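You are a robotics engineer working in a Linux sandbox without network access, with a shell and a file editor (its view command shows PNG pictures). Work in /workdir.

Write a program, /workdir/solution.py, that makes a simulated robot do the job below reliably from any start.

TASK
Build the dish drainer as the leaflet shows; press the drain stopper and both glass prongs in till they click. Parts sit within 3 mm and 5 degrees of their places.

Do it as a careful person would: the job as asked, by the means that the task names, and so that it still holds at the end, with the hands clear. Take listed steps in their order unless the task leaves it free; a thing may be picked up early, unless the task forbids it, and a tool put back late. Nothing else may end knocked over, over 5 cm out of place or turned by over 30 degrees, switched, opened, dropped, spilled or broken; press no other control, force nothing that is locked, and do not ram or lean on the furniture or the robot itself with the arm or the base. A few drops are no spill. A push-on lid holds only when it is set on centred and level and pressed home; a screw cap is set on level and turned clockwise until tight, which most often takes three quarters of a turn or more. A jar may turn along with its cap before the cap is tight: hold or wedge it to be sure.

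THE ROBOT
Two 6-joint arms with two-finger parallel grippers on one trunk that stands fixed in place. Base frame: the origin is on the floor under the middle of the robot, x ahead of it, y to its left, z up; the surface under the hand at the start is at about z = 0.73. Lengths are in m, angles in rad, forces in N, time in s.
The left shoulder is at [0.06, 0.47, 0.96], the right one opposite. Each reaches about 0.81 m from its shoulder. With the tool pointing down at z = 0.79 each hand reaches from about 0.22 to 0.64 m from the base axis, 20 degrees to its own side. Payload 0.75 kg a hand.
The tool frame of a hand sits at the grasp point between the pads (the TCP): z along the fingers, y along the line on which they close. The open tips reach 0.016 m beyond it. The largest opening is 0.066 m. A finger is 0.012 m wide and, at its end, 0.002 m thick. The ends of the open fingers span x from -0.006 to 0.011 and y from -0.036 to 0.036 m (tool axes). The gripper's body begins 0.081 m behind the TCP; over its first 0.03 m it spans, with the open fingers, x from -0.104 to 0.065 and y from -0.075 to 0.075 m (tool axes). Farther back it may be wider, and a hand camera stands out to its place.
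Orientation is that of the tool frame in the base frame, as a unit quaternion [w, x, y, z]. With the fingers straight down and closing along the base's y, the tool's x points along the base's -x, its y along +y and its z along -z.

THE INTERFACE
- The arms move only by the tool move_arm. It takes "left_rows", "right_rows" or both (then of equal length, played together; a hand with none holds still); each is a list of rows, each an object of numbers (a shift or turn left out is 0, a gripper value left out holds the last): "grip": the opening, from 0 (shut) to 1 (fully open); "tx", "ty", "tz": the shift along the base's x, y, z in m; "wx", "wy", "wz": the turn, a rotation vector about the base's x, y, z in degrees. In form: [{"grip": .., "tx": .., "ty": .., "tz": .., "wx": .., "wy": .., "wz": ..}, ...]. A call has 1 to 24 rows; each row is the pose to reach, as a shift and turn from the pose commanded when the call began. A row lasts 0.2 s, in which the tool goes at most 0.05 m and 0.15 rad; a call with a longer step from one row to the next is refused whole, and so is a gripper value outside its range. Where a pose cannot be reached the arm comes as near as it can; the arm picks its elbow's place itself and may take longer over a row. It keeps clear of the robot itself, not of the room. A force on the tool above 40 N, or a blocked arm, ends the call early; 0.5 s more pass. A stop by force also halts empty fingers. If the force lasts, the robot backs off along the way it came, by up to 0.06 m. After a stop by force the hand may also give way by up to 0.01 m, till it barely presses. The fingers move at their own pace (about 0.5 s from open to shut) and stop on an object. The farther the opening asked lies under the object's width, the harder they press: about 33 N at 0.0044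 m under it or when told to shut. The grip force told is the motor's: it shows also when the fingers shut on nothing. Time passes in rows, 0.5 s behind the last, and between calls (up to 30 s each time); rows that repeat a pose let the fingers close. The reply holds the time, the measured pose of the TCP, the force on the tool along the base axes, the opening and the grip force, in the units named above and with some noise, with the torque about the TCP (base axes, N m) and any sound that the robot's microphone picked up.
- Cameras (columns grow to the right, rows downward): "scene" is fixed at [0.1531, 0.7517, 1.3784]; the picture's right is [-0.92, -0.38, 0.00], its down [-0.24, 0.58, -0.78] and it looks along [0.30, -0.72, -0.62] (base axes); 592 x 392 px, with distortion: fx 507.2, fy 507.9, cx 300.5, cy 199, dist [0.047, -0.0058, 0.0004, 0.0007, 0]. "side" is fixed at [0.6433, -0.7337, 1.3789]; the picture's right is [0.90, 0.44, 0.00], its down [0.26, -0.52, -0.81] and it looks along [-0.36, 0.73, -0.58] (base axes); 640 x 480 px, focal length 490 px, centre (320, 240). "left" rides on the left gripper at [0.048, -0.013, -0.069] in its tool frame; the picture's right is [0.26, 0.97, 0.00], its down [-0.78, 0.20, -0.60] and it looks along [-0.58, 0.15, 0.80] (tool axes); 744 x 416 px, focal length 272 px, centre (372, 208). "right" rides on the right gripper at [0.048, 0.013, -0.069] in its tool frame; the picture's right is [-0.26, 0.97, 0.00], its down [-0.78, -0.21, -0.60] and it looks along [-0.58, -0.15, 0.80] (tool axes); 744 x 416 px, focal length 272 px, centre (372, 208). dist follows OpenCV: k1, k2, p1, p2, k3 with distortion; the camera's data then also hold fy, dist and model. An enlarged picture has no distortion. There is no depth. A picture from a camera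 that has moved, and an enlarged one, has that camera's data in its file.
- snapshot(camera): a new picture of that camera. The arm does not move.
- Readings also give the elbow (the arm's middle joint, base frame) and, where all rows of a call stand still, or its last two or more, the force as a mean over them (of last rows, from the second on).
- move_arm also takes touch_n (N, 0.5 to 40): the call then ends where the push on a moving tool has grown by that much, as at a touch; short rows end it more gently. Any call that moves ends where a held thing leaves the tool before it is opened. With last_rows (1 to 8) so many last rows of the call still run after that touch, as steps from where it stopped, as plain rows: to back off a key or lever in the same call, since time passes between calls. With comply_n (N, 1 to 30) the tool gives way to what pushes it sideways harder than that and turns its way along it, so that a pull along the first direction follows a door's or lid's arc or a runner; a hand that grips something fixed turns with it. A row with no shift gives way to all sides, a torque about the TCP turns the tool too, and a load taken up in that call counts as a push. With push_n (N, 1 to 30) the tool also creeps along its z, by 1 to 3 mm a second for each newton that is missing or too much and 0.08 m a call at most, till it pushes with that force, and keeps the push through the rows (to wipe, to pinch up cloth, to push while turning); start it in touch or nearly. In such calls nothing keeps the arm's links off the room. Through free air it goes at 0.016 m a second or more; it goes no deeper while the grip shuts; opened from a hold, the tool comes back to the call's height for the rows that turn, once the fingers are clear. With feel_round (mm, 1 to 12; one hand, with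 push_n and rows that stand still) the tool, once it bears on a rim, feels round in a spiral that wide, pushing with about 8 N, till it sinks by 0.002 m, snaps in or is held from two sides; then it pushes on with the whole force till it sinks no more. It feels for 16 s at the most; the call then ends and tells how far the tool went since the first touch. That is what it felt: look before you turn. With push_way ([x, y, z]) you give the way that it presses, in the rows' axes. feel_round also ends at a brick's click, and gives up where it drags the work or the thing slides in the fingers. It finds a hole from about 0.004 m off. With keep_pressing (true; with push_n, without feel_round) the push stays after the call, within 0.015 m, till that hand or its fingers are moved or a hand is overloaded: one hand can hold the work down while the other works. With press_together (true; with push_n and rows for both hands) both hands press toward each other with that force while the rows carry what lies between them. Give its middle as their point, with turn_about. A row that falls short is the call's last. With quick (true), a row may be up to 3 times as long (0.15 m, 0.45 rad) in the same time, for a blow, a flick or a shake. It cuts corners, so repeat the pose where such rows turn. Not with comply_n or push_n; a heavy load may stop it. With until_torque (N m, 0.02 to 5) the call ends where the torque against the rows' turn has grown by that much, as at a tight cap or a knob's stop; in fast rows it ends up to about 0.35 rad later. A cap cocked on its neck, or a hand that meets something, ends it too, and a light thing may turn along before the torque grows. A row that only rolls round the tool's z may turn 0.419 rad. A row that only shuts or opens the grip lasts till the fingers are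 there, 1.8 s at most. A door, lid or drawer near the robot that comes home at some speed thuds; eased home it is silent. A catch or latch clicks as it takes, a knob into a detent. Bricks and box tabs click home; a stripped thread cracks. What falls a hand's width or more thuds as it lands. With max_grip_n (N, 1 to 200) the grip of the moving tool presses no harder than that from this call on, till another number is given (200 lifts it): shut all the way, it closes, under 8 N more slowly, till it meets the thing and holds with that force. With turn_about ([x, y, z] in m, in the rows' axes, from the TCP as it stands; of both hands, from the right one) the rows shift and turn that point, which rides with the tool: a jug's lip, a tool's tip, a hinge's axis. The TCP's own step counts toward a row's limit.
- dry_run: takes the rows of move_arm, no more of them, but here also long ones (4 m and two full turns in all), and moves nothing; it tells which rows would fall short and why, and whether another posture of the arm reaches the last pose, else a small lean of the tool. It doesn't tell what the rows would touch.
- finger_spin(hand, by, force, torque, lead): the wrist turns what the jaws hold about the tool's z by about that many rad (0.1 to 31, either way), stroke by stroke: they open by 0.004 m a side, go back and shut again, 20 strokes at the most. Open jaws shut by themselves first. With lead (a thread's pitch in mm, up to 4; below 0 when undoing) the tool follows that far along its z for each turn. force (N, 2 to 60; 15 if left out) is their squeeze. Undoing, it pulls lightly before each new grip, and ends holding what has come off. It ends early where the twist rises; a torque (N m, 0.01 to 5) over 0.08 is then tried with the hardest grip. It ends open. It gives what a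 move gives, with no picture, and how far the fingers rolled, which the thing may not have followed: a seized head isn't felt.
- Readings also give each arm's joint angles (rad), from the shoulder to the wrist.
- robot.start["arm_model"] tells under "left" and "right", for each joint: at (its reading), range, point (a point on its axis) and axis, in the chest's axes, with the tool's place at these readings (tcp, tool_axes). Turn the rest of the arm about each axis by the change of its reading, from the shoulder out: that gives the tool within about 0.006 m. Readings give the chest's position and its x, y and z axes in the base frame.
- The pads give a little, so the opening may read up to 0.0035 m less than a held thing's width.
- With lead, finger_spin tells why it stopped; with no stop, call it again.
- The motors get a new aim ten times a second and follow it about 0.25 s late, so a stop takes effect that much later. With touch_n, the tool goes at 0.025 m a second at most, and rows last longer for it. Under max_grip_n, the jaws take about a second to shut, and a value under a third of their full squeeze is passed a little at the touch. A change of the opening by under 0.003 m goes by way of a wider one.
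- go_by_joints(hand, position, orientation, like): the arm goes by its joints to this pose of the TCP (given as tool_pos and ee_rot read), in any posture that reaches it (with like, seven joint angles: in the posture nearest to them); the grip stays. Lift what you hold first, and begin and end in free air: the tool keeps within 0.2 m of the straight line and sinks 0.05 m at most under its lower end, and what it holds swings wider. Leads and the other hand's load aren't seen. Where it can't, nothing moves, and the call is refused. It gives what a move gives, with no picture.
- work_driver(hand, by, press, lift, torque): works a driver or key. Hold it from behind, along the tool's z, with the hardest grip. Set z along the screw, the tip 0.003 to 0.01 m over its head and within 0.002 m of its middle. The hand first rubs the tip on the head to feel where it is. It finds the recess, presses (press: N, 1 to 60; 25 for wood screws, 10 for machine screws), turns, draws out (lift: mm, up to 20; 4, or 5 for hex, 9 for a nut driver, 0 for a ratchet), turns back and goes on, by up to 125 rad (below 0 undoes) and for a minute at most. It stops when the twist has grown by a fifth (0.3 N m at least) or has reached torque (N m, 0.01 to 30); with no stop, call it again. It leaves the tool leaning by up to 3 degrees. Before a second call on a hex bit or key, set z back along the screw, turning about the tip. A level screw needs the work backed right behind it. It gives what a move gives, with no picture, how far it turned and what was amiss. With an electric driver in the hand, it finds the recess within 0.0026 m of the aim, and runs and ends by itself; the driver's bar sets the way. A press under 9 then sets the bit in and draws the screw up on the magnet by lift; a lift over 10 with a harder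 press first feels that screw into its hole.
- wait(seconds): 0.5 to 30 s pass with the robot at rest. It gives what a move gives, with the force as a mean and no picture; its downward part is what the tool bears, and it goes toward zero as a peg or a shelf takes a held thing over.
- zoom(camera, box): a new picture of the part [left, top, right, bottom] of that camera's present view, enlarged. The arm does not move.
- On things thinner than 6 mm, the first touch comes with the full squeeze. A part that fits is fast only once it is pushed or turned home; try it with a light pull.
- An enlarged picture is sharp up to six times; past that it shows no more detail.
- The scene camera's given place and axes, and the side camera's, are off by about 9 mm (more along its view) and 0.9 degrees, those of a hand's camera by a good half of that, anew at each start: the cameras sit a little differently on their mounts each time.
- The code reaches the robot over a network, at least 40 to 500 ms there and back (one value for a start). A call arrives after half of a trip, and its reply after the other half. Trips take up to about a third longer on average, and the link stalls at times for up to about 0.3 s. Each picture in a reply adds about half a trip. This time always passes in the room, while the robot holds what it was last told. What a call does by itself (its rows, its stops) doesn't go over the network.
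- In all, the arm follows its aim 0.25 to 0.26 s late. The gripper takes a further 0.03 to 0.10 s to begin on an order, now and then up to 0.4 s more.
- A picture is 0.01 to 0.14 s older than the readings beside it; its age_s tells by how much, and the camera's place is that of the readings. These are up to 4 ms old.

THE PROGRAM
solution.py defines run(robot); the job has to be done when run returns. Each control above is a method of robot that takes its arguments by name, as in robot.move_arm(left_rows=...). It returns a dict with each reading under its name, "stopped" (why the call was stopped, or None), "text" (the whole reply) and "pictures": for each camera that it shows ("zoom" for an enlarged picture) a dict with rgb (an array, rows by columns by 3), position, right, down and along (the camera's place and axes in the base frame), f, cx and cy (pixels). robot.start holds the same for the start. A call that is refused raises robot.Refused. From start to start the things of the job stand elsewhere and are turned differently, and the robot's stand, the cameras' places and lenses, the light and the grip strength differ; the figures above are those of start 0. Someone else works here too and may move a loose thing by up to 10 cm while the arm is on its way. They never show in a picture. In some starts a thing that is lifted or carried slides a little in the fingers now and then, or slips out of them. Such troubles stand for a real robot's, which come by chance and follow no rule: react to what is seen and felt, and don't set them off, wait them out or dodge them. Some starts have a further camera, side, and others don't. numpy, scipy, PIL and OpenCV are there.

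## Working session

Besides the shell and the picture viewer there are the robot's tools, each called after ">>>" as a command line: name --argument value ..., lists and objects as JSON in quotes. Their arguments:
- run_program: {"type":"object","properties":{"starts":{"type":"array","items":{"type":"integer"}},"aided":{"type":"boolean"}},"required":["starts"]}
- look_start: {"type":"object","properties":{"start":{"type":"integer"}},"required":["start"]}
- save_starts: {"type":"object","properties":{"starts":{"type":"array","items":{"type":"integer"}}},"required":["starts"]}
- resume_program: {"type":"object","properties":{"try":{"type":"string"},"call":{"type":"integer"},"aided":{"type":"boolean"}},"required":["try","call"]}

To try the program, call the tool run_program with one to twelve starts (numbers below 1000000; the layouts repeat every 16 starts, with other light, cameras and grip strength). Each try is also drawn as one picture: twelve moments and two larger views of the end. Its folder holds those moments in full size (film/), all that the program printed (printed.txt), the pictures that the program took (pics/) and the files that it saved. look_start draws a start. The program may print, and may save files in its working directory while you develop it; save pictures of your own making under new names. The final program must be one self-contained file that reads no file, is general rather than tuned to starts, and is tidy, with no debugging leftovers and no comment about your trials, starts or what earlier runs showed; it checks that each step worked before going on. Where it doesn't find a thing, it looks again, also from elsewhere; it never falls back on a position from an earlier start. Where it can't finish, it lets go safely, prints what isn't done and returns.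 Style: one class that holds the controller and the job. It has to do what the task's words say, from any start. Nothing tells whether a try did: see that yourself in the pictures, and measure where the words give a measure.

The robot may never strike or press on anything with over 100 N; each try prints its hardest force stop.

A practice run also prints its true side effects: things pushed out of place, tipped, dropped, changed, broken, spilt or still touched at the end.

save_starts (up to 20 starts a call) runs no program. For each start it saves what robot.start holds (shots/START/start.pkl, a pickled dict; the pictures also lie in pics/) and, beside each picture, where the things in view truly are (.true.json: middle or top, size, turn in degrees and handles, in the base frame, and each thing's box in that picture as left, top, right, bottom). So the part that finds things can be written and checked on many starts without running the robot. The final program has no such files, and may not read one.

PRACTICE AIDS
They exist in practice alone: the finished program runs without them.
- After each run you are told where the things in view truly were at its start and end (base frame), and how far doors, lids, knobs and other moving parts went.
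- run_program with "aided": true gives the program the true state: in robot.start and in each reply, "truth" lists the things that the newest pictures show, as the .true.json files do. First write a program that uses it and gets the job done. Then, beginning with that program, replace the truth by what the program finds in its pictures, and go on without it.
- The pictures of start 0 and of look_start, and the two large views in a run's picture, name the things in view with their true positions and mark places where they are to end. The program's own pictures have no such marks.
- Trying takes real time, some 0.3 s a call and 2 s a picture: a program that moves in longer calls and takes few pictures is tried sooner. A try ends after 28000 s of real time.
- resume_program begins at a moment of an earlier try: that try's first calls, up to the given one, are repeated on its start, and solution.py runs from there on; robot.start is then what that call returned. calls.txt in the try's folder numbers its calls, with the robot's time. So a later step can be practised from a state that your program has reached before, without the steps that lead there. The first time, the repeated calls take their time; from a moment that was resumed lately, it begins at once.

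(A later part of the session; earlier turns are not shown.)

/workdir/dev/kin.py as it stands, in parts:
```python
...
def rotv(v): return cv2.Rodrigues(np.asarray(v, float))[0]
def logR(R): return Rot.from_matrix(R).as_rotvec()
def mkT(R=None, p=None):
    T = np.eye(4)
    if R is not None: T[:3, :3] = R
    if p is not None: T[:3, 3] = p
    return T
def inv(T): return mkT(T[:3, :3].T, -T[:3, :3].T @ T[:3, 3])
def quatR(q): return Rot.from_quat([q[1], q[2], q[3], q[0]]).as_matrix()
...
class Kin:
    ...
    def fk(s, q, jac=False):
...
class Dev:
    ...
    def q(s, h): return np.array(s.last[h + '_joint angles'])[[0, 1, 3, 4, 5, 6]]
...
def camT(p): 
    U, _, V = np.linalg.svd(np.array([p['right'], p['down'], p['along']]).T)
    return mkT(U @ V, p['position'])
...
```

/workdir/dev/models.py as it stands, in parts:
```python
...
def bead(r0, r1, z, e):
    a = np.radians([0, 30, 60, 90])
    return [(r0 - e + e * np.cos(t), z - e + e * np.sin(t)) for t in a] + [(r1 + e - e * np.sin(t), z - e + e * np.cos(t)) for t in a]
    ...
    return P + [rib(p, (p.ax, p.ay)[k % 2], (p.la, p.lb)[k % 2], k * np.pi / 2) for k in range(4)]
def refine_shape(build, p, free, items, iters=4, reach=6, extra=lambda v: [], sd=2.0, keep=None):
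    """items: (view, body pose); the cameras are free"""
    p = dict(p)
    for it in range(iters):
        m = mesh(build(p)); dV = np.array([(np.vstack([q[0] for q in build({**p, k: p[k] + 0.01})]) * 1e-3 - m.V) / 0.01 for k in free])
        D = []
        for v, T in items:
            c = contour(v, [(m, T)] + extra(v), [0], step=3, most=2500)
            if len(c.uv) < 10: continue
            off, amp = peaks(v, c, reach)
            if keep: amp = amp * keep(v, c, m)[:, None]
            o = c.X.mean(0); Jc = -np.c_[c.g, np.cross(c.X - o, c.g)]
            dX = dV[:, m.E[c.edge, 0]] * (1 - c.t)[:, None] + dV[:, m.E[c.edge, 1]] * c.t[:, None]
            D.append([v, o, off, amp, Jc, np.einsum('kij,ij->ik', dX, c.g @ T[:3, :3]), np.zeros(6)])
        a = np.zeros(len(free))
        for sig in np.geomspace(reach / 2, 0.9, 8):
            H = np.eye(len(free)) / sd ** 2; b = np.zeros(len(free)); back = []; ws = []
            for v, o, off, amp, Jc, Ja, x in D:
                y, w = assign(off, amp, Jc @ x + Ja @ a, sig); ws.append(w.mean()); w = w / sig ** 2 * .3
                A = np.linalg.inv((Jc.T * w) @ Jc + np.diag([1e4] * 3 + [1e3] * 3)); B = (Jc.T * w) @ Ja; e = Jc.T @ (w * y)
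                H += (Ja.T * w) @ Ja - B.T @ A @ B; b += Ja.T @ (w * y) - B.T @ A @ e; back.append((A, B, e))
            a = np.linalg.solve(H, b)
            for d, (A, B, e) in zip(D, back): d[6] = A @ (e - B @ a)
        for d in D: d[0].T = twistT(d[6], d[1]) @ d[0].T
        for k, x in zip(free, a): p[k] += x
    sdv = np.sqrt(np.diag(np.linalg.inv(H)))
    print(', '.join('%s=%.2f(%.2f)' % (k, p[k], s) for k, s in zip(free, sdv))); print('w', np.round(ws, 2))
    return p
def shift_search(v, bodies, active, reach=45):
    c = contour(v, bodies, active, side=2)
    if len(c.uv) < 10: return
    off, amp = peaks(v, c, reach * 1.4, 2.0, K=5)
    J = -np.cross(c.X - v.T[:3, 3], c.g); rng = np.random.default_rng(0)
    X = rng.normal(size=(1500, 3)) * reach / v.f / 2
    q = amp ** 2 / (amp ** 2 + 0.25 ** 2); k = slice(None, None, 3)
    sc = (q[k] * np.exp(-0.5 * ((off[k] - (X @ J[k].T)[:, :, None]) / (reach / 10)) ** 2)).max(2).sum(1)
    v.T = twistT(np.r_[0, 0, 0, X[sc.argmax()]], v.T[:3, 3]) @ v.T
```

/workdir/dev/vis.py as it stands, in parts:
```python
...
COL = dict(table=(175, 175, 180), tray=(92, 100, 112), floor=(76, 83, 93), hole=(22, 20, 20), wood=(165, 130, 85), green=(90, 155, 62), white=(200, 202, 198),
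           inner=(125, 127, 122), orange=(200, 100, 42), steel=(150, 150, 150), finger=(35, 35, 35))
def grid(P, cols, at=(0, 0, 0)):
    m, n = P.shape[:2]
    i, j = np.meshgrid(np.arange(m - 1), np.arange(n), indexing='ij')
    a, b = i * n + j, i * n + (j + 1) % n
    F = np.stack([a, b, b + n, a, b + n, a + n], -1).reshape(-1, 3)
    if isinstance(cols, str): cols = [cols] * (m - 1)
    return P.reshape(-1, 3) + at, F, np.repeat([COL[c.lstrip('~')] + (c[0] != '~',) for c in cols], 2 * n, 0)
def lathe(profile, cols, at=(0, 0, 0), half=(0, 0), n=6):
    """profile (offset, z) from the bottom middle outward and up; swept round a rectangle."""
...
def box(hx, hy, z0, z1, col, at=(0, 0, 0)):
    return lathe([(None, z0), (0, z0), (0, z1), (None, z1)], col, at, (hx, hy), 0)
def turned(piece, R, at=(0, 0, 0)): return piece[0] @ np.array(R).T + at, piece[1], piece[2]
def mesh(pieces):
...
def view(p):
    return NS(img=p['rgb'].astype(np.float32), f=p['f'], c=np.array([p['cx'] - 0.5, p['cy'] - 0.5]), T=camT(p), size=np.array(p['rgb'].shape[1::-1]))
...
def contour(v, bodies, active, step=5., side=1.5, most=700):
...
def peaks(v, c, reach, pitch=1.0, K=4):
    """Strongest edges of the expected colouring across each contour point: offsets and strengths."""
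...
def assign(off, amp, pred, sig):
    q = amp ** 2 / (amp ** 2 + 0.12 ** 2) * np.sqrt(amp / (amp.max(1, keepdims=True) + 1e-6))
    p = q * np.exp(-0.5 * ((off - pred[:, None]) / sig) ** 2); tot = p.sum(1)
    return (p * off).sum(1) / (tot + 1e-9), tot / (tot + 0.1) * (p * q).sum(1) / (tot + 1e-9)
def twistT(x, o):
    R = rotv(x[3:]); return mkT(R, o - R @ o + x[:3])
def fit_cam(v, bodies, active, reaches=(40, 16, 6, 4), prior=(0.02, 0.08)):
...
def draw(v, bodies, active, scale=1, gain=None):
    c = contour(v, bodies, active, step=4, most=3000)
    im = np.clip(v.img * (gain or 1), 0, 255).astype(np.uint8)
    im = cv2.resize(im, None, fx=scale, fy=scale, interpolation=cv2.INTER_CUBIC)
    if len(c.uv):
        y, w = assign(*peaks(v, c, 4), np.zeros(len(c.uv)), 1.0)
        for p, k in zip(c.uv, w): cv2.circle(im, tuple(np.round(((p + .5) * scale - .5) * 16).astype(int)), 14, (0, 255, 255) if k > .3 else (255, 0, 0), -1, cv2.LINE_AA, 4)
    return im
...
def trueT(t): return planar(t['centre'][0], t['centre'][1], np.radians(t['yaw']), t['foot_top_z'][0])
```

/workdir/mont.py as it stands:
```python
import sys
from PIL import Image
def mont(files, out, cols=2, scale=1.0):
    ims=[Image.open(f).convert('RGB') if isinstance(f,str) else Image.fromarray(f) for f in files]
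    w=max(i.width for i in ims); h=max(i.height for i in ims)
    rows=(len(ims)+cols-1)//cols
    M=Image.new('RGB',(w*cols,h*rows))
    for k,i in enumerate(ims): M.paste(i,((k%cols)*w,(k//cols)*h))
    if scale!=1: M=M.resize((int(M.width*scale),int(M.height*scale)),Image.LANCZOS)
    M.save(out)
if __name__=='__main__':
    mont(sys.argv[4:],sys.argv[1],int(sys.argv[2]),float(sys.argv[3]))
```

>>> run_program --starts '[5]'

```text
start 5: the program ran to its end; ended at 34 s after 28 calls; force stops 0; side effects: none; picture: runs/008_start5/film.png
truly, at the start (base frame, m): drainer base middle [0.458, -0.071, 0.742], turned -88.0 degrees; drainer rail middle [0.271, 0.098, 0.741], turned 116.0 degrees; drainer rail middle [0.271, -0.167, 0.741], turned -109.0 degrees; plate hoop middle [0.495, 0.345, 0.789], turned -71.0 degrees; plate hoop middle [0.507, 0.309, 0.789], turned -71.0 degrees; plate hoop middle [0.52, 0.273, 0.789], turned -71.0 degrees; plate hoop middle [0.532, 0.237, 0.789], turned -71.0 degrees; plate hoop middle [0.545, 0.201, 0.789], turned -71.0 degrees; cutlery cup middle [0.294, -0.419, 0.775], turned -78.0 degrees; cup divider middle [0.285, -0.318, 0.792], turned -96.0 degrees; glass prong middle [0.549, -0.337, 0.793], turned 62.0 degrees; glass prong middle [0.524, -0.383, 0.793], turned 62.0 degrees; drain stopper middle [0.412, -0.439, 0.743], turned -85.0 degrees; divider rack middle [0.285, -0.318, 0.75], turned -96.0 degrees; hoop holder middle [0.52, 0.273, 0.752], turned -71.0 degrees; prong holder middle [0.537, -0.36, 0.74], turned -118.0 degrees
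truly, at the end (base frame, m): drainer base middle [0.458, -0.071, 0.742], turned -88.0 degrees; drainer rail middle [0.271, 0.098, 0.741], turned 116.0 degrees; drainer rail middle [0.271, -0.167, 0.741], turned -109.0 degrees; plate hoop middle [0.495, 0.345, 0.789], turned -71.0 degrees; plate hoop middle [0.507, 0.309, 0.789], turned -71.0 degrees; plate hoop middle [0.52, 0.273, 0.789], turned -71.0 degrees; plate hoop middle [0.532, 0.237, 0.789], turned -71.0 degrees; plate hoop middle [0.545, 0.201, 0.789], turned -71.0 degrees; cutlery cup middle [0.294, -0.419, 0.775], turned -78.0 degrees; cup divider middle [0.285, -0.318, 0.792], turned -96.0 degrees; glass prong middle [0.549, -0.337, 0.793], turned 62.0 degrees; glass prong middle [0.524, -0.383, 0.793], turned 62.0 degrees; drain stopper middle [0.412, -0.439, 0.743], turned -85.0 degrees; hoop holder middle [0.52, 0.273, 0.752], turned -71.0 degrees; prong holder middle [0.537, -0.36, 0.74], turned -118.0 degrees; divider rack middle [0.285, -0.318, 0.75], turned -96.0 degrees
stopped None ["row 11 (row 11: the arm can't take that pose from this posture; short by 0.02 m and 0.122 rad)"]
```

```bash
cd /workdir; python3 - <<'EOF'
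import sys,glob; sys.path.insert(0,'dev')
from kin import *
from mont import mont
L=pickle.load(open(sorted(glob.glob('runs/*/log.pkl'))[-1],'rb'))
Z=[r['pictures']['zoom']['rgb'][::-1,::-1] if k['camera']=='left' else r['pictures']['zoom']['rgb'] for n,k,r in L if n=='zoom']
S=[list(r['pictures'].values())[0]['rgb'] for n,k,r in L if n=='snapshot']
g=lambda a:(255*(a/255)**0.6).astype(np.uint8)
mont([g(a) for a in Z[:4]+[S[0],S[2]]],'tmp/a.png',2)
print([(r['pictures']['zoom']['f'],r['pictures']['zoom']['position']) for n,k,r in L if n=='zoom'])
EOF
```

```text
[(707.9, array([0.3454, 0.2113, 0.9278])), (1186.3, array([ 0.5773, -0.7739,  1.3755])), (707.9, array([0.346 , 0.211 , 0.9279])), (1186.3, array([ 0.5773, -0.7739,  1.3755])), (707.9, array([0.3464, 0.2109, 0.928 ]))]
```

View /workdir/tmp/a.png

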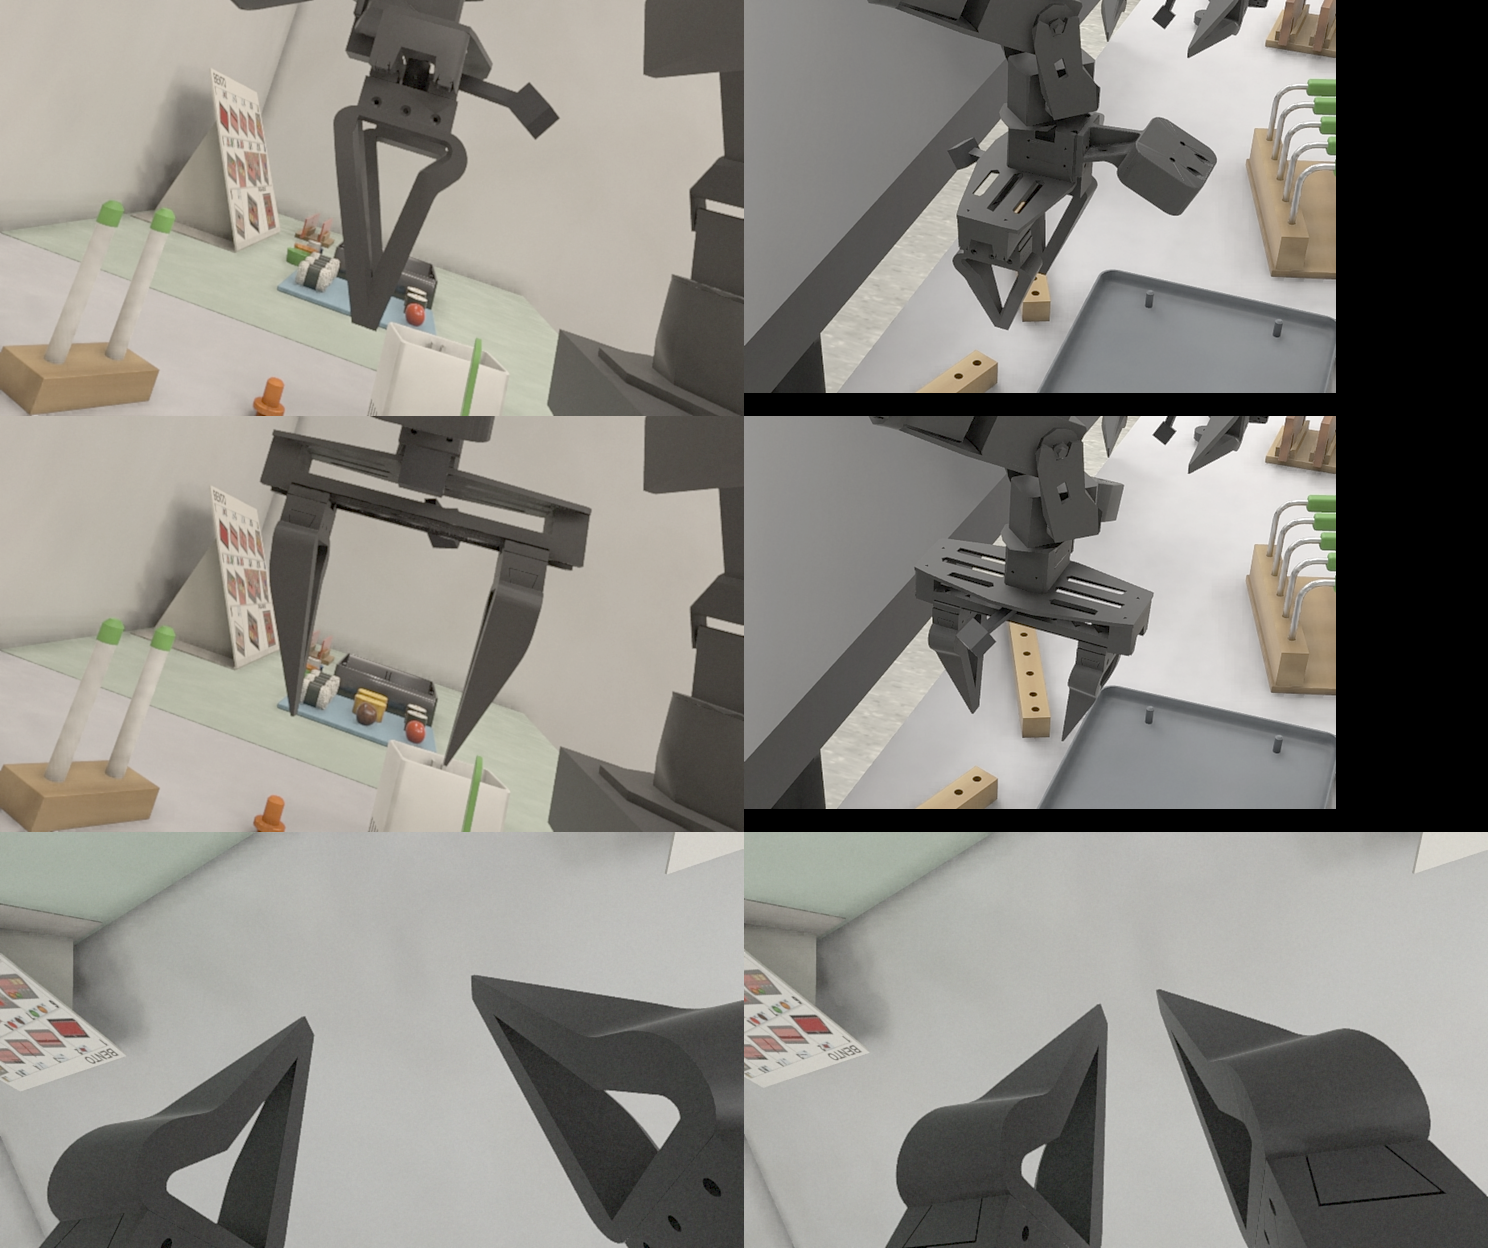

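```bash
cd /workdir/dev; python3 - <<'EOF'
s=open('vis.py').read()
s=s.replace("finger=(35, 35, 35)","finger=(0, 0, 0)")
open('vis.py','w').write(s)
s=open('models.py').read()
a=s.index('def refine_shape'); b=s.index('def shift_search')
s=s[:a]+'''def refine_shape(build, p, free, items, iters=4, reach=6, extra=lambda v: [], sd=2.0, keep=None, prior=None, quiet=False):
    """items: (view, body pose); views with the same .group share a camera error; .args go to build; .T0 is the prior pose"""
    p = dict(p)
    for it in range(iters):
        cache = {}; G = {}
        for v, T in items:
            args = getattr(v, 'args', ())
            if args not in cache:
                m = mesh(build(p, *args)); cache[args] = m, np.array([(np.vstack([q[0] for q in build({**p, k: p[k] + 0.01}, *args)]) * 1e-3 - m.V) / 0.01 for k in free])
            m, dV = cache[args]
            c = contour(v, [(m, T)] + extra(v), [0], step=3, most=2500)
            if len(c.uv) < 10: continue
            off, amp = peaks(v, c, reach)
            if keep: amp = amp * keep(v, c, m)[:, None]
            o = v.T[:3, 3].copy() if prior else T[:3, 3]; Jc = -np.c_[c.g, np.cross(c.X - o, c.g)]
            dX = dV[:, m.E[c.edge, 0]] * (1 - c.t)[:, None] + dV[:, m.E[c.edge, 1]] * c.t[:, None]
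            G.setdefault(getattr(v, 'group', id(v)), []).append((v, o, off, amp, Jc, np.einsum('kij,ij->ik', dX, c.g @ T[:3, :3])))
        D = [[[e[0] for e in g], g[0][1]] + [np.concatenate([e[i] for e in g]) for i in range(2, 6)] + [np.zeros(6)] for g in G.values()]
        a = np.zeros(len(free)); W = np.diag(np.array(prior) ** -2.) if prior else np.diag([1e4] * 3 + [1e3] * 3)
        for sig in np.geomspace(reach / 2, 0.9, 8):
            H = np.eye(len(free)) / sd ** 2; b = np.zeros(len(free)); back = []; ws = []
            for vs, o, off, amp, Jc, Ja, x in D:
                y, w = assign(off, amp, Jc @ x + Ja @ a, sig); ws.append(w.mean()); w = w / sig ** 2 * .3
                A = np.linalg.inv((Jc.T * w) @ Jc + W); B = (Jc.T * w) @ Ja; e = Jc.T @ (w * y)
                if prior: e += W @ np.r_[vs[0].T0[:3, 3] - o, logR(vs[0].T0[:3, :3] @ vs[0].T[:3, :3].T)]
                H += (Ja.T * w) @ Ja - B.T @ A @ B; b += Ja.T @ (w * y) - B.T @ A @ e; back.append((A, B, e))
            a = np.linalg.solve(H, b)
            for d, (A, B, e) in zip(D, back): d[6] = A @ (e - B @ a)
        for d in D:
            for v in d[0]: v.T = twistT(d[6], d[1]) @ v.T
        for k, x in zip(free, a): p[k] += x
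    sdv = np.sqrt(np.diag(np.linalg.inv(H)))
    if not quiet: print(', '.join('%s=%.2f(%.2f)' % (k, p[k], s) for k, s in zip(free, sdv))); print('w', np.round(ws, 2))
    return p
'''+s[b:]
s+='''
FZ = [16, -10, -28, -39, -44, -50, -57, -64]
FING = {}
for i, (f, b, t) in enumerate(zip([6, 11, 15, 17.5, 21, 24, 24.5, 21], [-6, -14, -19, -22.5, -24, -26, -28, -29], [2, 10, 15.5, 18, 19, 20, 20, 20])): FING.update({f'f{i}': f, f'b{i}': b, f't{i}': t})
FING.update(y0=0, ys=0, z0=16, zb=16)
def finger_pieces(p, width):
    S = []
    for i, z in enumerate(FZ):
        y = width / 2 + p['y0'] + p['ys'] * (16 - z) / 80; f, b, t = p[f'f{i}'], p[f'b{i}'], p[f't{i}']
        zf, zb = (z, z) if i else (p['z0'], p['zb'])
        S.append([(f, y, zf), (b, y, zb), (b, y + t, zb), (f, y + t, zf)])
    P = np.array([[np.mean(S[0], 0)] * 4] + S + [[np.mean(S[-1], 0)] * 4], float)
    cols = ['finger'] * (len(P) - 3) + ['~finger'] * 2
    return [grid(P, cols), grid(P[:, ::-1] * [1, -1, 1], cols)]
'''
open('models.py','w').write(s)
EOF
cat > t3.py <<'EOF'
from models import *
import sys; sys.path.insert(0,'..')
from mont import mont
np.set_printoptions(precision=2,suppress=True,linewidth=200)
items=[]; I=np.eye(4)
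def add(p,rd,h,g):
    v=view(p); v.T=inv(mkT(quatR(rd[h+'_ee_rot']),rd[h+'_tool_pos']))@v.T; v.T0=v.T.copy(); v.args=(round(rd[h+'_grip_width']*1e3,1),); v.group=g; items.append((v,I)); return v
for s in range(16):
    st=pickle.load(open(f'../shots/{s}/start.pkl','rb'))
    for h in ('left','right'):
        v=add(st['pictures'][h],st,h,(s,h)); m=mesh(finger_pieces(FING,66))
        fit_cam(v,[(m,I)],[0],(80,50,30),prior=(.005,.002))
for run,s in (('008_start5',5),('007_start15',15)):
  L=pickle.load(open(f'../runs/{run}/log.pkl','rb'))
  for n,k,r in L:
    if n=='snapshot':
        h=k['camera']; v=add(r['pictures'][h],k['last'],h,(s,h)); v.T=[u for u,_ in items if u.group==(s,h)][0].T.copy(); print(v.args,end='')
p=FING; pr=[.005]*3+[.006]*3
for reach in (30,16,8): p=refine_shape(finger_pieces,p,list(p),items,2,reach,prior=pr,quiet=True,sd=1)
p=refine_shape(finger_pieces,p,list(p),items,3,4,prior=pr,sd=1)
E=np.array([np.r_[1e3*(inv(v.T0)@v.T)[:3,3],np.degrees(logR((inv(v.T0)@v.T)[:3,:3]))] for v,_ in items[:32]])
print(E.mean(0),E.std(0),np.abs(E).max(0)); print(np.array([v.T0[:3,3] for v,_ in items[:32:2]]).std(0)*1e3)
pickle.dump((p,items),open('../tmp/fing.pkl','wb'))
mont([draw(v,[(mesh(finger_pieces(p,*v.args)),I)],[0]) for v,_ in [items[i] for i in (32,34,39,5)]],'../tmp/a.png',2)
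EOF
python3 t3.py
```

```text
(66.0,)(44.0,)(21.9,)(0.0,)(66.0,)(44.0,)(21.9,)(0.0,)(39.9,)(39.9,)(3.0,)f0=7.31(0.27), b0=-2.80(0.28), t0=1.25(0.14), f1=12.81(0.26), b1=-12.68(0.26), t1=10.81(0.16), f2=16.44(0.26), b2=-19.27(0.26), t2=16.69(0.14), f3=18.81(0.28), b3=-23.32(0.26), t3=19.64(0.29), f4=25.99(0.26), b4=-25.18(0.27), t4=18.59(0.09), f5=26.23(0.27), b5=-27.37(0.29), t5=19.04(0.08), f6=21.79(0.31), b6=-24.21(0.40), t6=18.74(0.13), f7=21.00(1.00), b7=-29.00(1.00), t7=20.00(1.00), y0=0.00(0.05), ys=8.20(0.08), z0=17.74(0.19), zb=17.95(0.19)
w [0.87 0.88 0.88 0.88 0.88 0.86 0.82 0.89 0.9  0.88 0.78 0.79 0.84 0.89 0.88 0.89 0.88 0.9  0.86 0.9  0.89 0.87 0.87 0.87 0.85 0.89 0.88 0.86 0.86 0.89 0.88 0.81]
[-0.23  0.23  0.75 -0.02  0.04  0.01] [3.12 3.32 6.57 0.28 0.4  0.3 ] [ 6.9   8.59 15.84  0.83  0.89  0.6 ]
[0.91 0.46 1.18]
```

View /workdir/tmp/a.png

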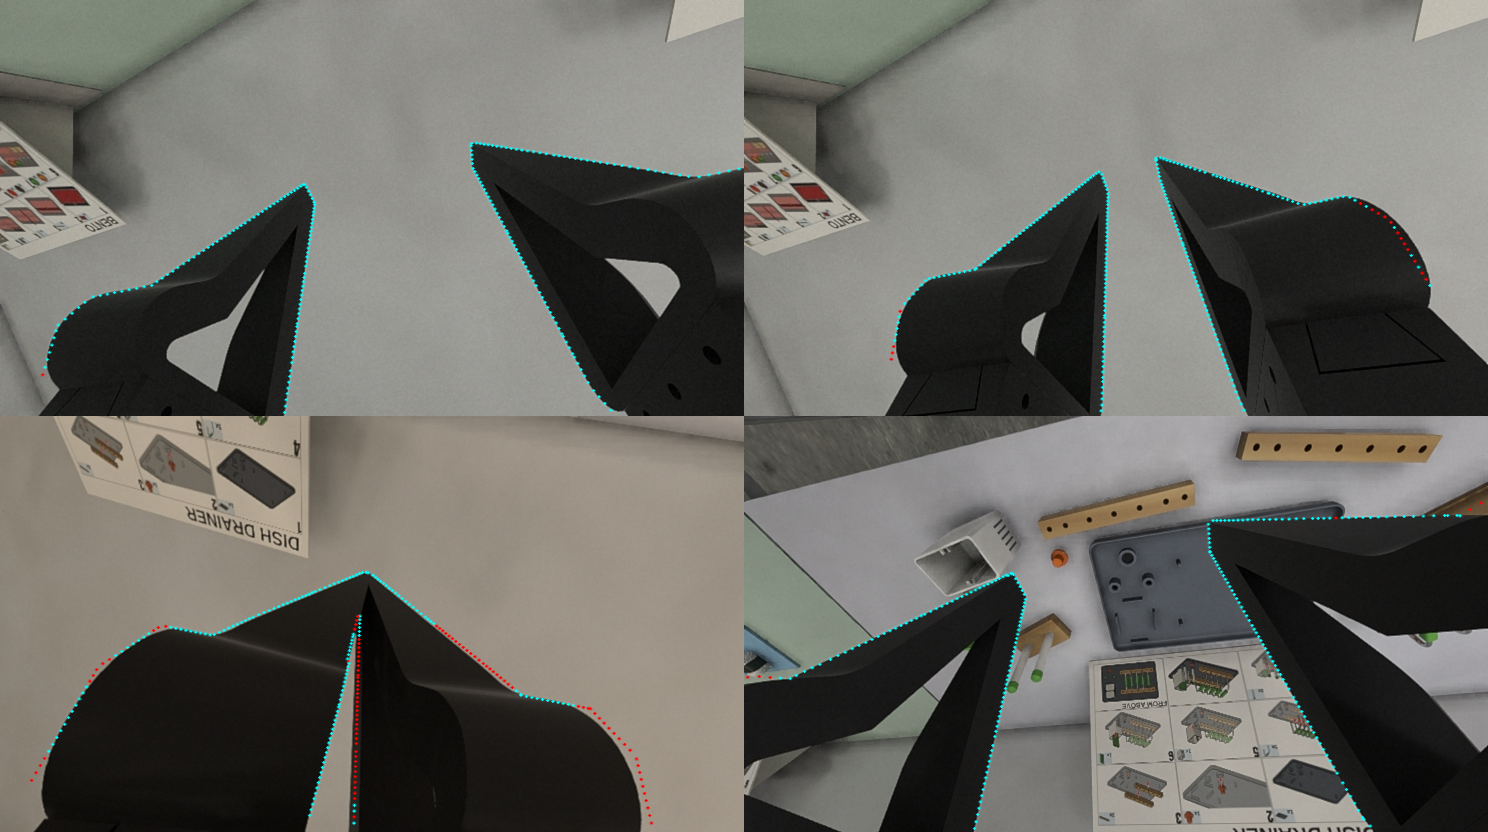

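```bash
cd /workdir/dev; cat >> models.py <<'EOF'
RAIL = dict(w=12, e=86, s=32, re=3.8, rh=3.9, h=22)
def disc(r, z, at): return lathe([(r + .01, z), (r, z), (None, z)], ['wood', 'hole'], at, n=4)
def rail_pieces(p):
    p = NS(**p)
    return [box(98, p.w, 0, p.h, 'wood')] + [disc(r, p.h + .02, (x, 0, 0)) for x, r in [(-p.e, p.re), (p.e, p.re)] + [(k * p.s, p.rh) for k in range(-2, 3)]]
HOOP = dict(w=55, r=3.3, b=18, l=27, s=6, sz=6, e=1.8, zc=96)
def hoop_pieces(p):
    p = NS(**p)
    a = np.linspace(0, np.pi / 2, 7)
    half = [(p.w, 0, 0, 0), (p.w, 0, 0, p.r - 1.2), (p.w, 1.5, 0, p.r), (p.w, 40, 0, p.r)] + [(p.w - p.b + p.b * np.cos(t), 96 - p.b + p.b * np.sin(t), t, p.r) for t in a]
    path = half + [(-y, z, np.pi - t, r) for y, z, t, r in half[::-1]]
    u = np.arange(12) * np.pi / 6
    P = np.array([np.c_[r * np.cos(u), y + r * np.sin(u) * np.cos(t), z + r * np.sin(u) * np.sin(t)] for y, z, t, r in path])
    end = [(p.e * np.cos(t), p.l - p.e + p.e * np.sin(t)) for t in np.radians([0, 30, 60, 89])] + [(None, p.l)]
    sl = lathe([(r, -z) for r, z in end[::-1]] + end, 'green', half=(p.s - p.e, p.sz - p.e), n=3)
    return [grid(P, 'steel'), turned(sl, rotv([np.pi / 2, 0, 0]), (0, 0, p.zc))]
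CUP = dict(hx=28, cr=6, wall=2.5, e=1, g0=2.6, g1=5.2, gd=20, gh=84, gc=1)
def cup_pieces(p):
    p = NS(**p)
    P = [lathe([(None, 0), (p.cr, 0)] + bead(p.cr, p.cr - p.wall, 90, p.e) + [(p.cr - p.wall, 3), (None, 3)], ['white'] * 8 + ['inner', 'inner', '~inner'], half=(p.hx - p.cr, 42 - p.cr), n=4)]
    for sx in (-1, 1):
        for sy in (-1, 1):
            P.append(lathe([(None, 3), (0, 3), (0, p.gh), (None, p.gh)], ['~inner', 'inner', 'white'], (sx * (p.gd + p.hx - p.wall) / 2, sy * (p.g0 + p.g1) / 2, 0), ((p.hx - p.wall - p.gd) / 2, (p.g1 - p.g0) / 2), 0))
    return P
DIV = dict(t=2, cr=8, e=0.8, hw=24.5)
def div_pieces(p):
    p = NS(**p)
    end = [(p.cr - p.e + p.e * np.cos(t), p.t - p.e + p.e * np.sin(t)) for t in np.radians([0, 30, 60, 90])] + [(None, p.t)]
    return [turned(lathe([(r, -z) for r, z in end[::-1]] + end, 'green', half=(p.hw - p.cr, 52.5 - p.cr), n=4), rotv([np.pi / 2, 0, 0]), (0, 0, 52.5))]
PRONG = dict(r=6.5, z0=100, z1=109, rt=4)
def prong_pieces(p):
    p = NS(**p)
    return [lathe([(None, 0), (3, 0), (4, 1), (4, 14), (p.r, 14), (p.r, p.z0), (8, p.z0), (8, p.z1), (p.rt, 114), (None, 114)], ['white'] * 5 + ['green'] * 4)]
STOP = dict(k=6.5, z0=8, z1=11, kz=25, kt=4.8, R2=12)
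def stop_pieces(p):
    p = NS(**p)
    return [lathe([(None, 0), (7, 0), (8, 1), (8, p.z0), (12.5, p.z0), (12.5, p.z1 - .5), (p.R2, p.z1), (p.k, p.z1), (p.k, p.kz), (p.kt, 27), (None, 27)], 'orange')]
EOF
cat > t4.py <<'EOF'
from models import *
import sys,json; sys.path.insert(0,'..')
from mont import mont
from PIL import Image
np.set_printoptions(precision=2,suppress=True,linewidth=200)
FP,fit=pickle.load(open('../tmp/fing.pkl','rb'))
logs={r:pickle.load(open(f'../runs/{r}/log.pkl','rb')) for r in ('006_start15','006_start31','008_start5','007_start15','007_start6')}
t0=json.load(open('../shots/0/pics/000_scene.true.json'))['things']
def get(run,i,name,j=0):
    if run==0:
        p=json.load(open(f'../runs/001_start0/pics/{i:03d}_zoom.json')); p['rgb']=np.array(Image.open(f'../runs/001_start0/pics/{i:03d}_zoom.png').convert('RGB')); tr=t0
    else:
        L=logs[run]; p=list(L[i][2]['pictures'].values())[0]; tr=L[0][2].get('truth') or json.load(open('../shots/5/pics/000_scene.true.json'))['things']
    v=view(p); v.tr=tr
    return v,trueT([t for t in tr if t['name']==name][j])
A,B='006_start15','006_start31'
z5=[i for i,e in enumerate(logs['008_start5']) if e[0]=='zoom'][0]
def holder(name,pcs): 
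    m=mesh(pcs); return lambda v:[(m,trueT([t for t in v.tr if t['name']==name][0]))]
none=lambda v:[]
jobs=dict(rail=(rail_pieces,RAIL,[get(A,10,'drainer rail'),get(B,10,'drainer rail')],none),
 hoop=(hoop_pieces,HOOP,[get(A,31,'plate hoop',0),get(0,7,'plate hoop',0),get(0,7,'plate hoop',4),get(A,5,'plate hoop',4),get(A,5,'plate hoop',3),get(B,5,'plate hoop',4),get(B,5,'plate hoop',3)],holder('hoop holder',[box(100,70,0,6,'wood'),box(98,12,6,44,'wood',(0,55,0)),box(98,12,6,44,'wood',(0,-55,0))])),
 cup=(cup_pieces,CUP,[get(A,20,'cutlery cup'),get(A,33,'cutlery cup'),get(B,20,'cutlery cup'),get(0,10,'cutlery cup')],none),
 div=(div_pieces,DIV,[get(0,10,'cup divider'),get(A,34,'cup divider'),get(A,22,'cup divider'),get(A,19,'cup divider'),get(B,19,'cup divider')],holder('divider rack',[box(35,22,0,10,'wood'),box(33,7,10,40,'wood')])),
 prong=(prong_pieces,PRONG,[get(A,26,'glass prong'),get(A,26,'glass prong',1),get(A,30,'glass prong'),get(A,30,'glass prong',1),get('008_start5',z5,'glass prong')],holder('prong holder',[box(50,25,0,20,'wood')])),
 stop=(stop_pieces,STOP,[get(A,23,'drain stopper'),get(B,23,'drain stopper'),get(0,10,'drain stopper'),get('007_start15',4,'drain stopper')],none))
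ims=[]
for name,(build,p,items,extra) in jobs.items():
    m=mesh(build(p)); print(name)
    for v,T in items:
        b=[(m,T)]+extra(v)
        shift_search(v,b,[0],min(120,.07*v.f) if v.size[0]==744 else 50); shift_search(v,b,[0],30); c=fit_cam(v,b,[0],(24,12,6),prior=(.01,.03))
    p=refine_shape(build,p,list(p),items,3,8,extra,quiet=True,sd=.7)
    p=refine_shape(build,p,list(p),items,3,4,extra,sd=.7); m=mesh(build(p))
    ims+=[draw(v,[(m,T)]+extra(v),[0])[:416] for v,T in items[:2 if name in('cup',) else 1]]
    if name=='hoop': v,T=items[4]; ims.append(draw(v,[(m,T)]+extra(v),[0]))
mont(ims,'../tmp/a.png',2,0.9)
EOF
python3 t4.py
```

```text
rail
w=11.99(0.03), e=86.05(0.12), s=32.02(0.05), re=3.58(0.08), rh=3.58(0.05), h=30.61(0.58)
w [0.77 0.79]
hoop
w=55.08(0.28), r=2.96(0.03), b=17.87(0.27), l=27.85(0.19), s=5.97(0.18), sz=7.45(0.20), e=2.91(0.37), zc=95.62(0.09)
w [0.82 0.69 0.69 0.62 0.73 0.49 0.71]
cup
hx=28.00(0.03), cr=6.17(0.14), wall=2.39(0.09), e=0.61(0.38), g0=2.43(0.06), g1=5.62(0.06), gd=19.47(0.06), gh=85.24(0.23), gc=1.00(0.70)
w [0.6  0.66 0.61 0.74]
div
t=1.42(0.26), cr=8.33(0.63), e=-0.03(0.61), hw=24.20(0.35)
w [0.87 0.44 0.86 0.86 0.88]
prong
r=6.95(0.05), z0=98.86(0.19), z1=109.85(0.17), rt=4.01(0.12)
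w [0.6  0.65 0.7  0.75 0.6 ]
stop
k=6.96(0.02), z0=6.83(0.18), z1=10.33(0.15), kz=24.93(0.07), kt=5.00(0.03), R2=12.49(0.03)
w [0.74 0.72 0.85 0.79]
```

View /workdir/tmp/a.png

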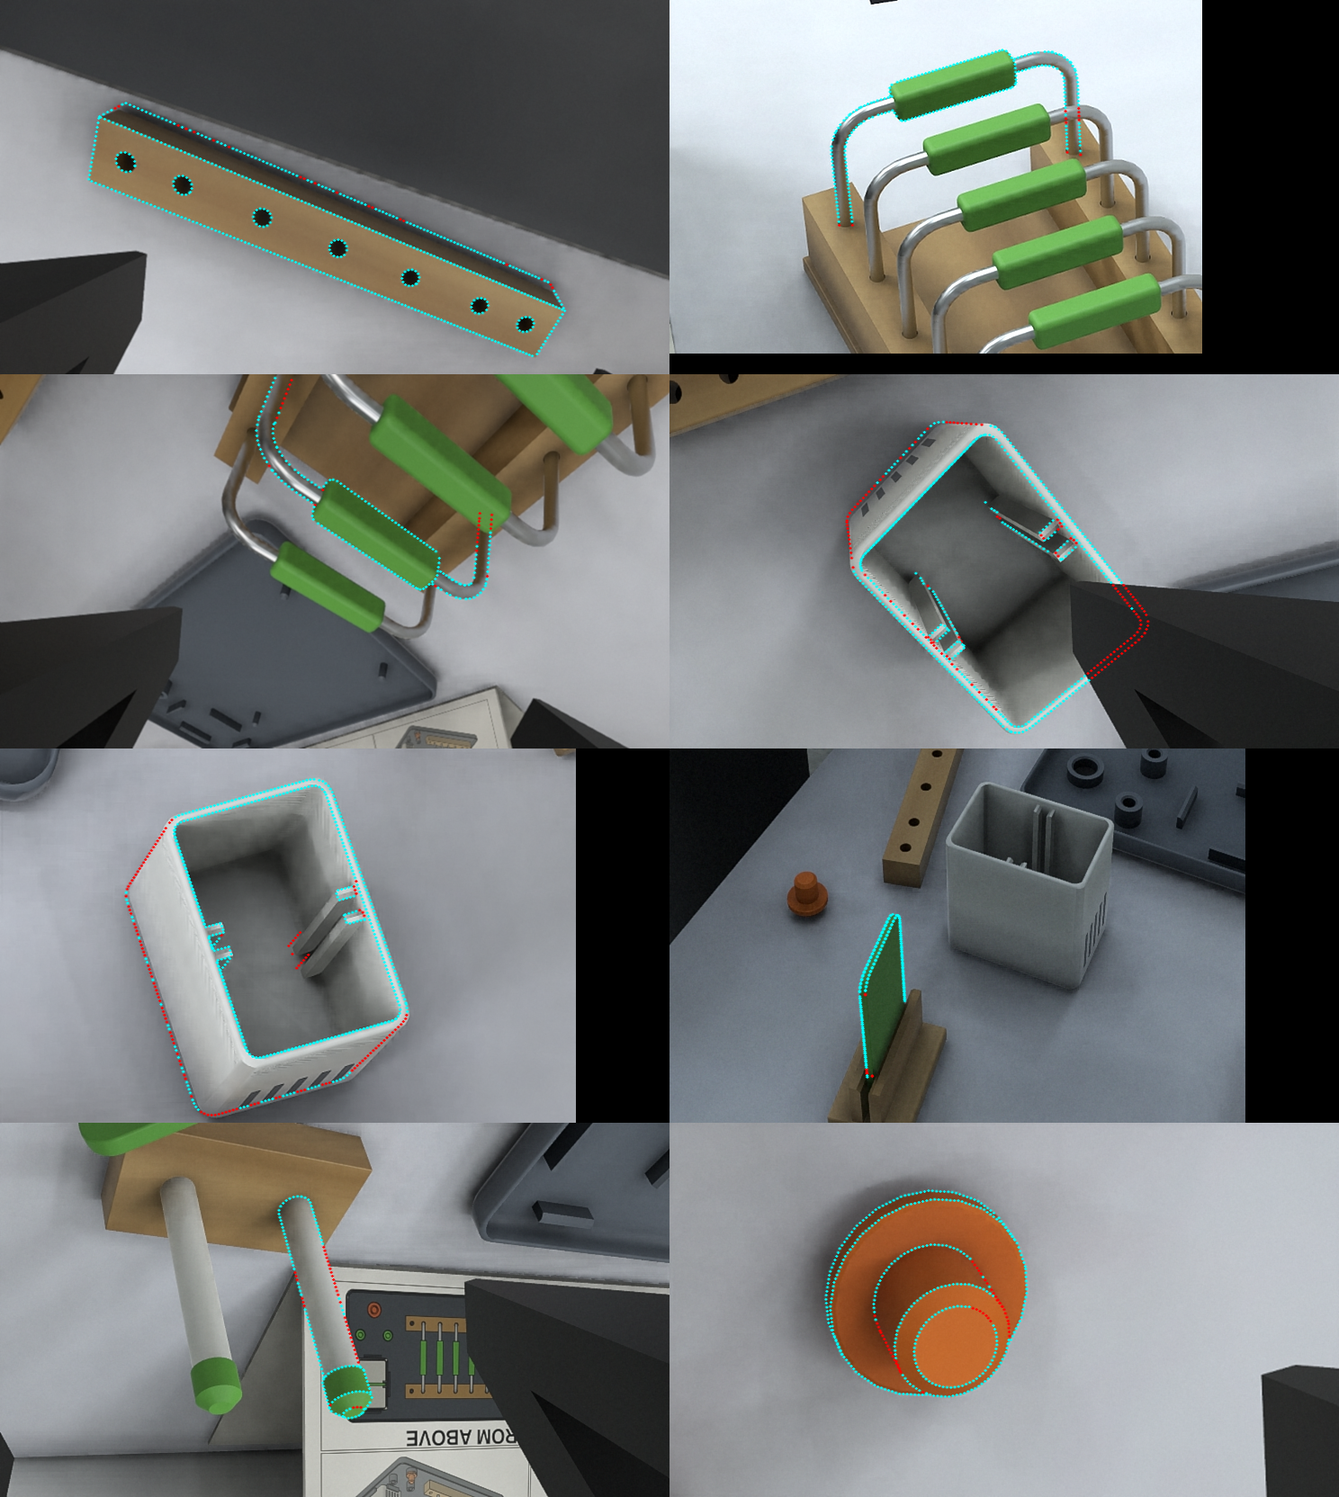

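```bash
cd /workdir/dev; cat > t5.py <<'EOF'
from models import *
import sys,json; sys.path.insert(0,'..')
from mont import mont
np.set_printoptions(precision=2,suppress=True,linewidth=200)
for run in ('007_start5','008_start5','006_start31'):
    L=pickle.load(open(f'../runs/{run}/log.pkl','rb')); st=L[0][2]; h='right'
    K=Kin(st['arm_model'][h],np.array(st['chest position']))
    rows=[(st,st['pictures'][h])]+[(k['last'],r['pictures'][h]) for n,k,r in L if n=='snapshot' and k['camera']==h]
    for rd,p in rows[:5]:
        M=inv(mkT(quatR(rd[h+'_ee_rot']),rd[h+'_tool_pos']))@camT(p)
        q=np.array(rd[h+'_joint angles'])[[0,1,3,4,5,6]]
        print(run,1e3*M[:3,3],np.degrees(logR(M[:3,:3])),1e3*(K.fk(q)[:3,3]-rd[h+'_tool_pos']))
def ortho(p,z):
    x,y=np.meshgrid(np.arange(0.9,-0.1,-.003),np.arange(.8,-.8,-.003),indexing='ij')
    D=np.stack([x,y,x*0+z],-1)-p['position']; u=p['cx']+p['f']*(D@p['right'])/(D@p['along']); v=p['cy']+p['f']*(D@p['down'])/(D@p['along'])
    im=cv2.remap(p['rgb'],u.astype('f4'),v.astype('f4'),1)
    for xx in (0.1,.2,.3): im[int((0.9-xx)/.003),::3]=(255,0,0)
    return im
S=lambda s,c:pickle.load(open(f'../shots/{s}/start.pkl','rb'))['pictures'][c]
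mont([ortho(S(15,'scene'),.833),ortho(S(15,'side'),.833),ortho(S(13,'scene'),.833),ortho(S(14,'side'),.73),ortho(S(13,'scene'),.73),ortho(S(10,'scene'),.73)],'../tmp/a.png',3)
EOF
python3 t5.py
```

```text
007_start5 [ 45.71  12.26 -66.74] [-25.64 -33.45 100.82] [ 0.05 -0.44  0.53]
007_start5 [ 45.87  13.46 -66.04] [-25.75 -33.47 100.8 ] [0.07 0.09 0.05]
007_start5 [ 46.52  13.65 -65.75] [-25.63 -33.52 100.81] [-0.14  0.09 -0.07]
007_start5 [ 44.5   12.82 -66.35] [-25.59 -33.51 100.71] [0.18 0.08 0.68]
007_start5 [ 46.31  12.28 -65.55] [-25.66 -33.31 100.6 ] [ 0.21 -0.54 -0.07]
008_start5 [ 45.71  12.26 -66.74] [-25.64 -33.45 100.82] [ 0.05 -0.44  0.53]
008_start5 [ 46.39  12.92 -66.78] [-25.71 -33.52 100.76] [-0.45  0.25 -0.02]
008_start5 [ 46.5   12.68 -66.75] [-25.68 -33.4  100.73] [-0.29  0.72 -0.04]
008_start5 [ 46.51  13.12 -66.61] [-25.7  -33.43 100.74] [-0.31  0.95 -0.21]
008_start5 [ 46.47  12.88 -66.52] [-25.65 -33.47 100.76] [-0.48  0.83 -0.28]
006_start31 [ 47.55  12.34 -68.71] [-25.55 -33.36 100.82] [0.25 0.06 0.06]
006_start31 [ 47.24  12.05 -65.23] [-24.77 -33.43 100.44] [ 0.19  0.37 -0.4 ]
006_start31 [ 49.34  12.31 -68.94] [-25.64 -33.35 100.91] [-0.03  0.03 -0.26]
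006_start31 [ 47.45  12.51 -69.02] [-25.46 -33.52 100.99] [ 0.3  -0.15 -0.11]
006_start31 [ 46.53  11.65 -67.74] [-25.96 -33.71 100.5 ] [0.34 0.32 0.32]
```

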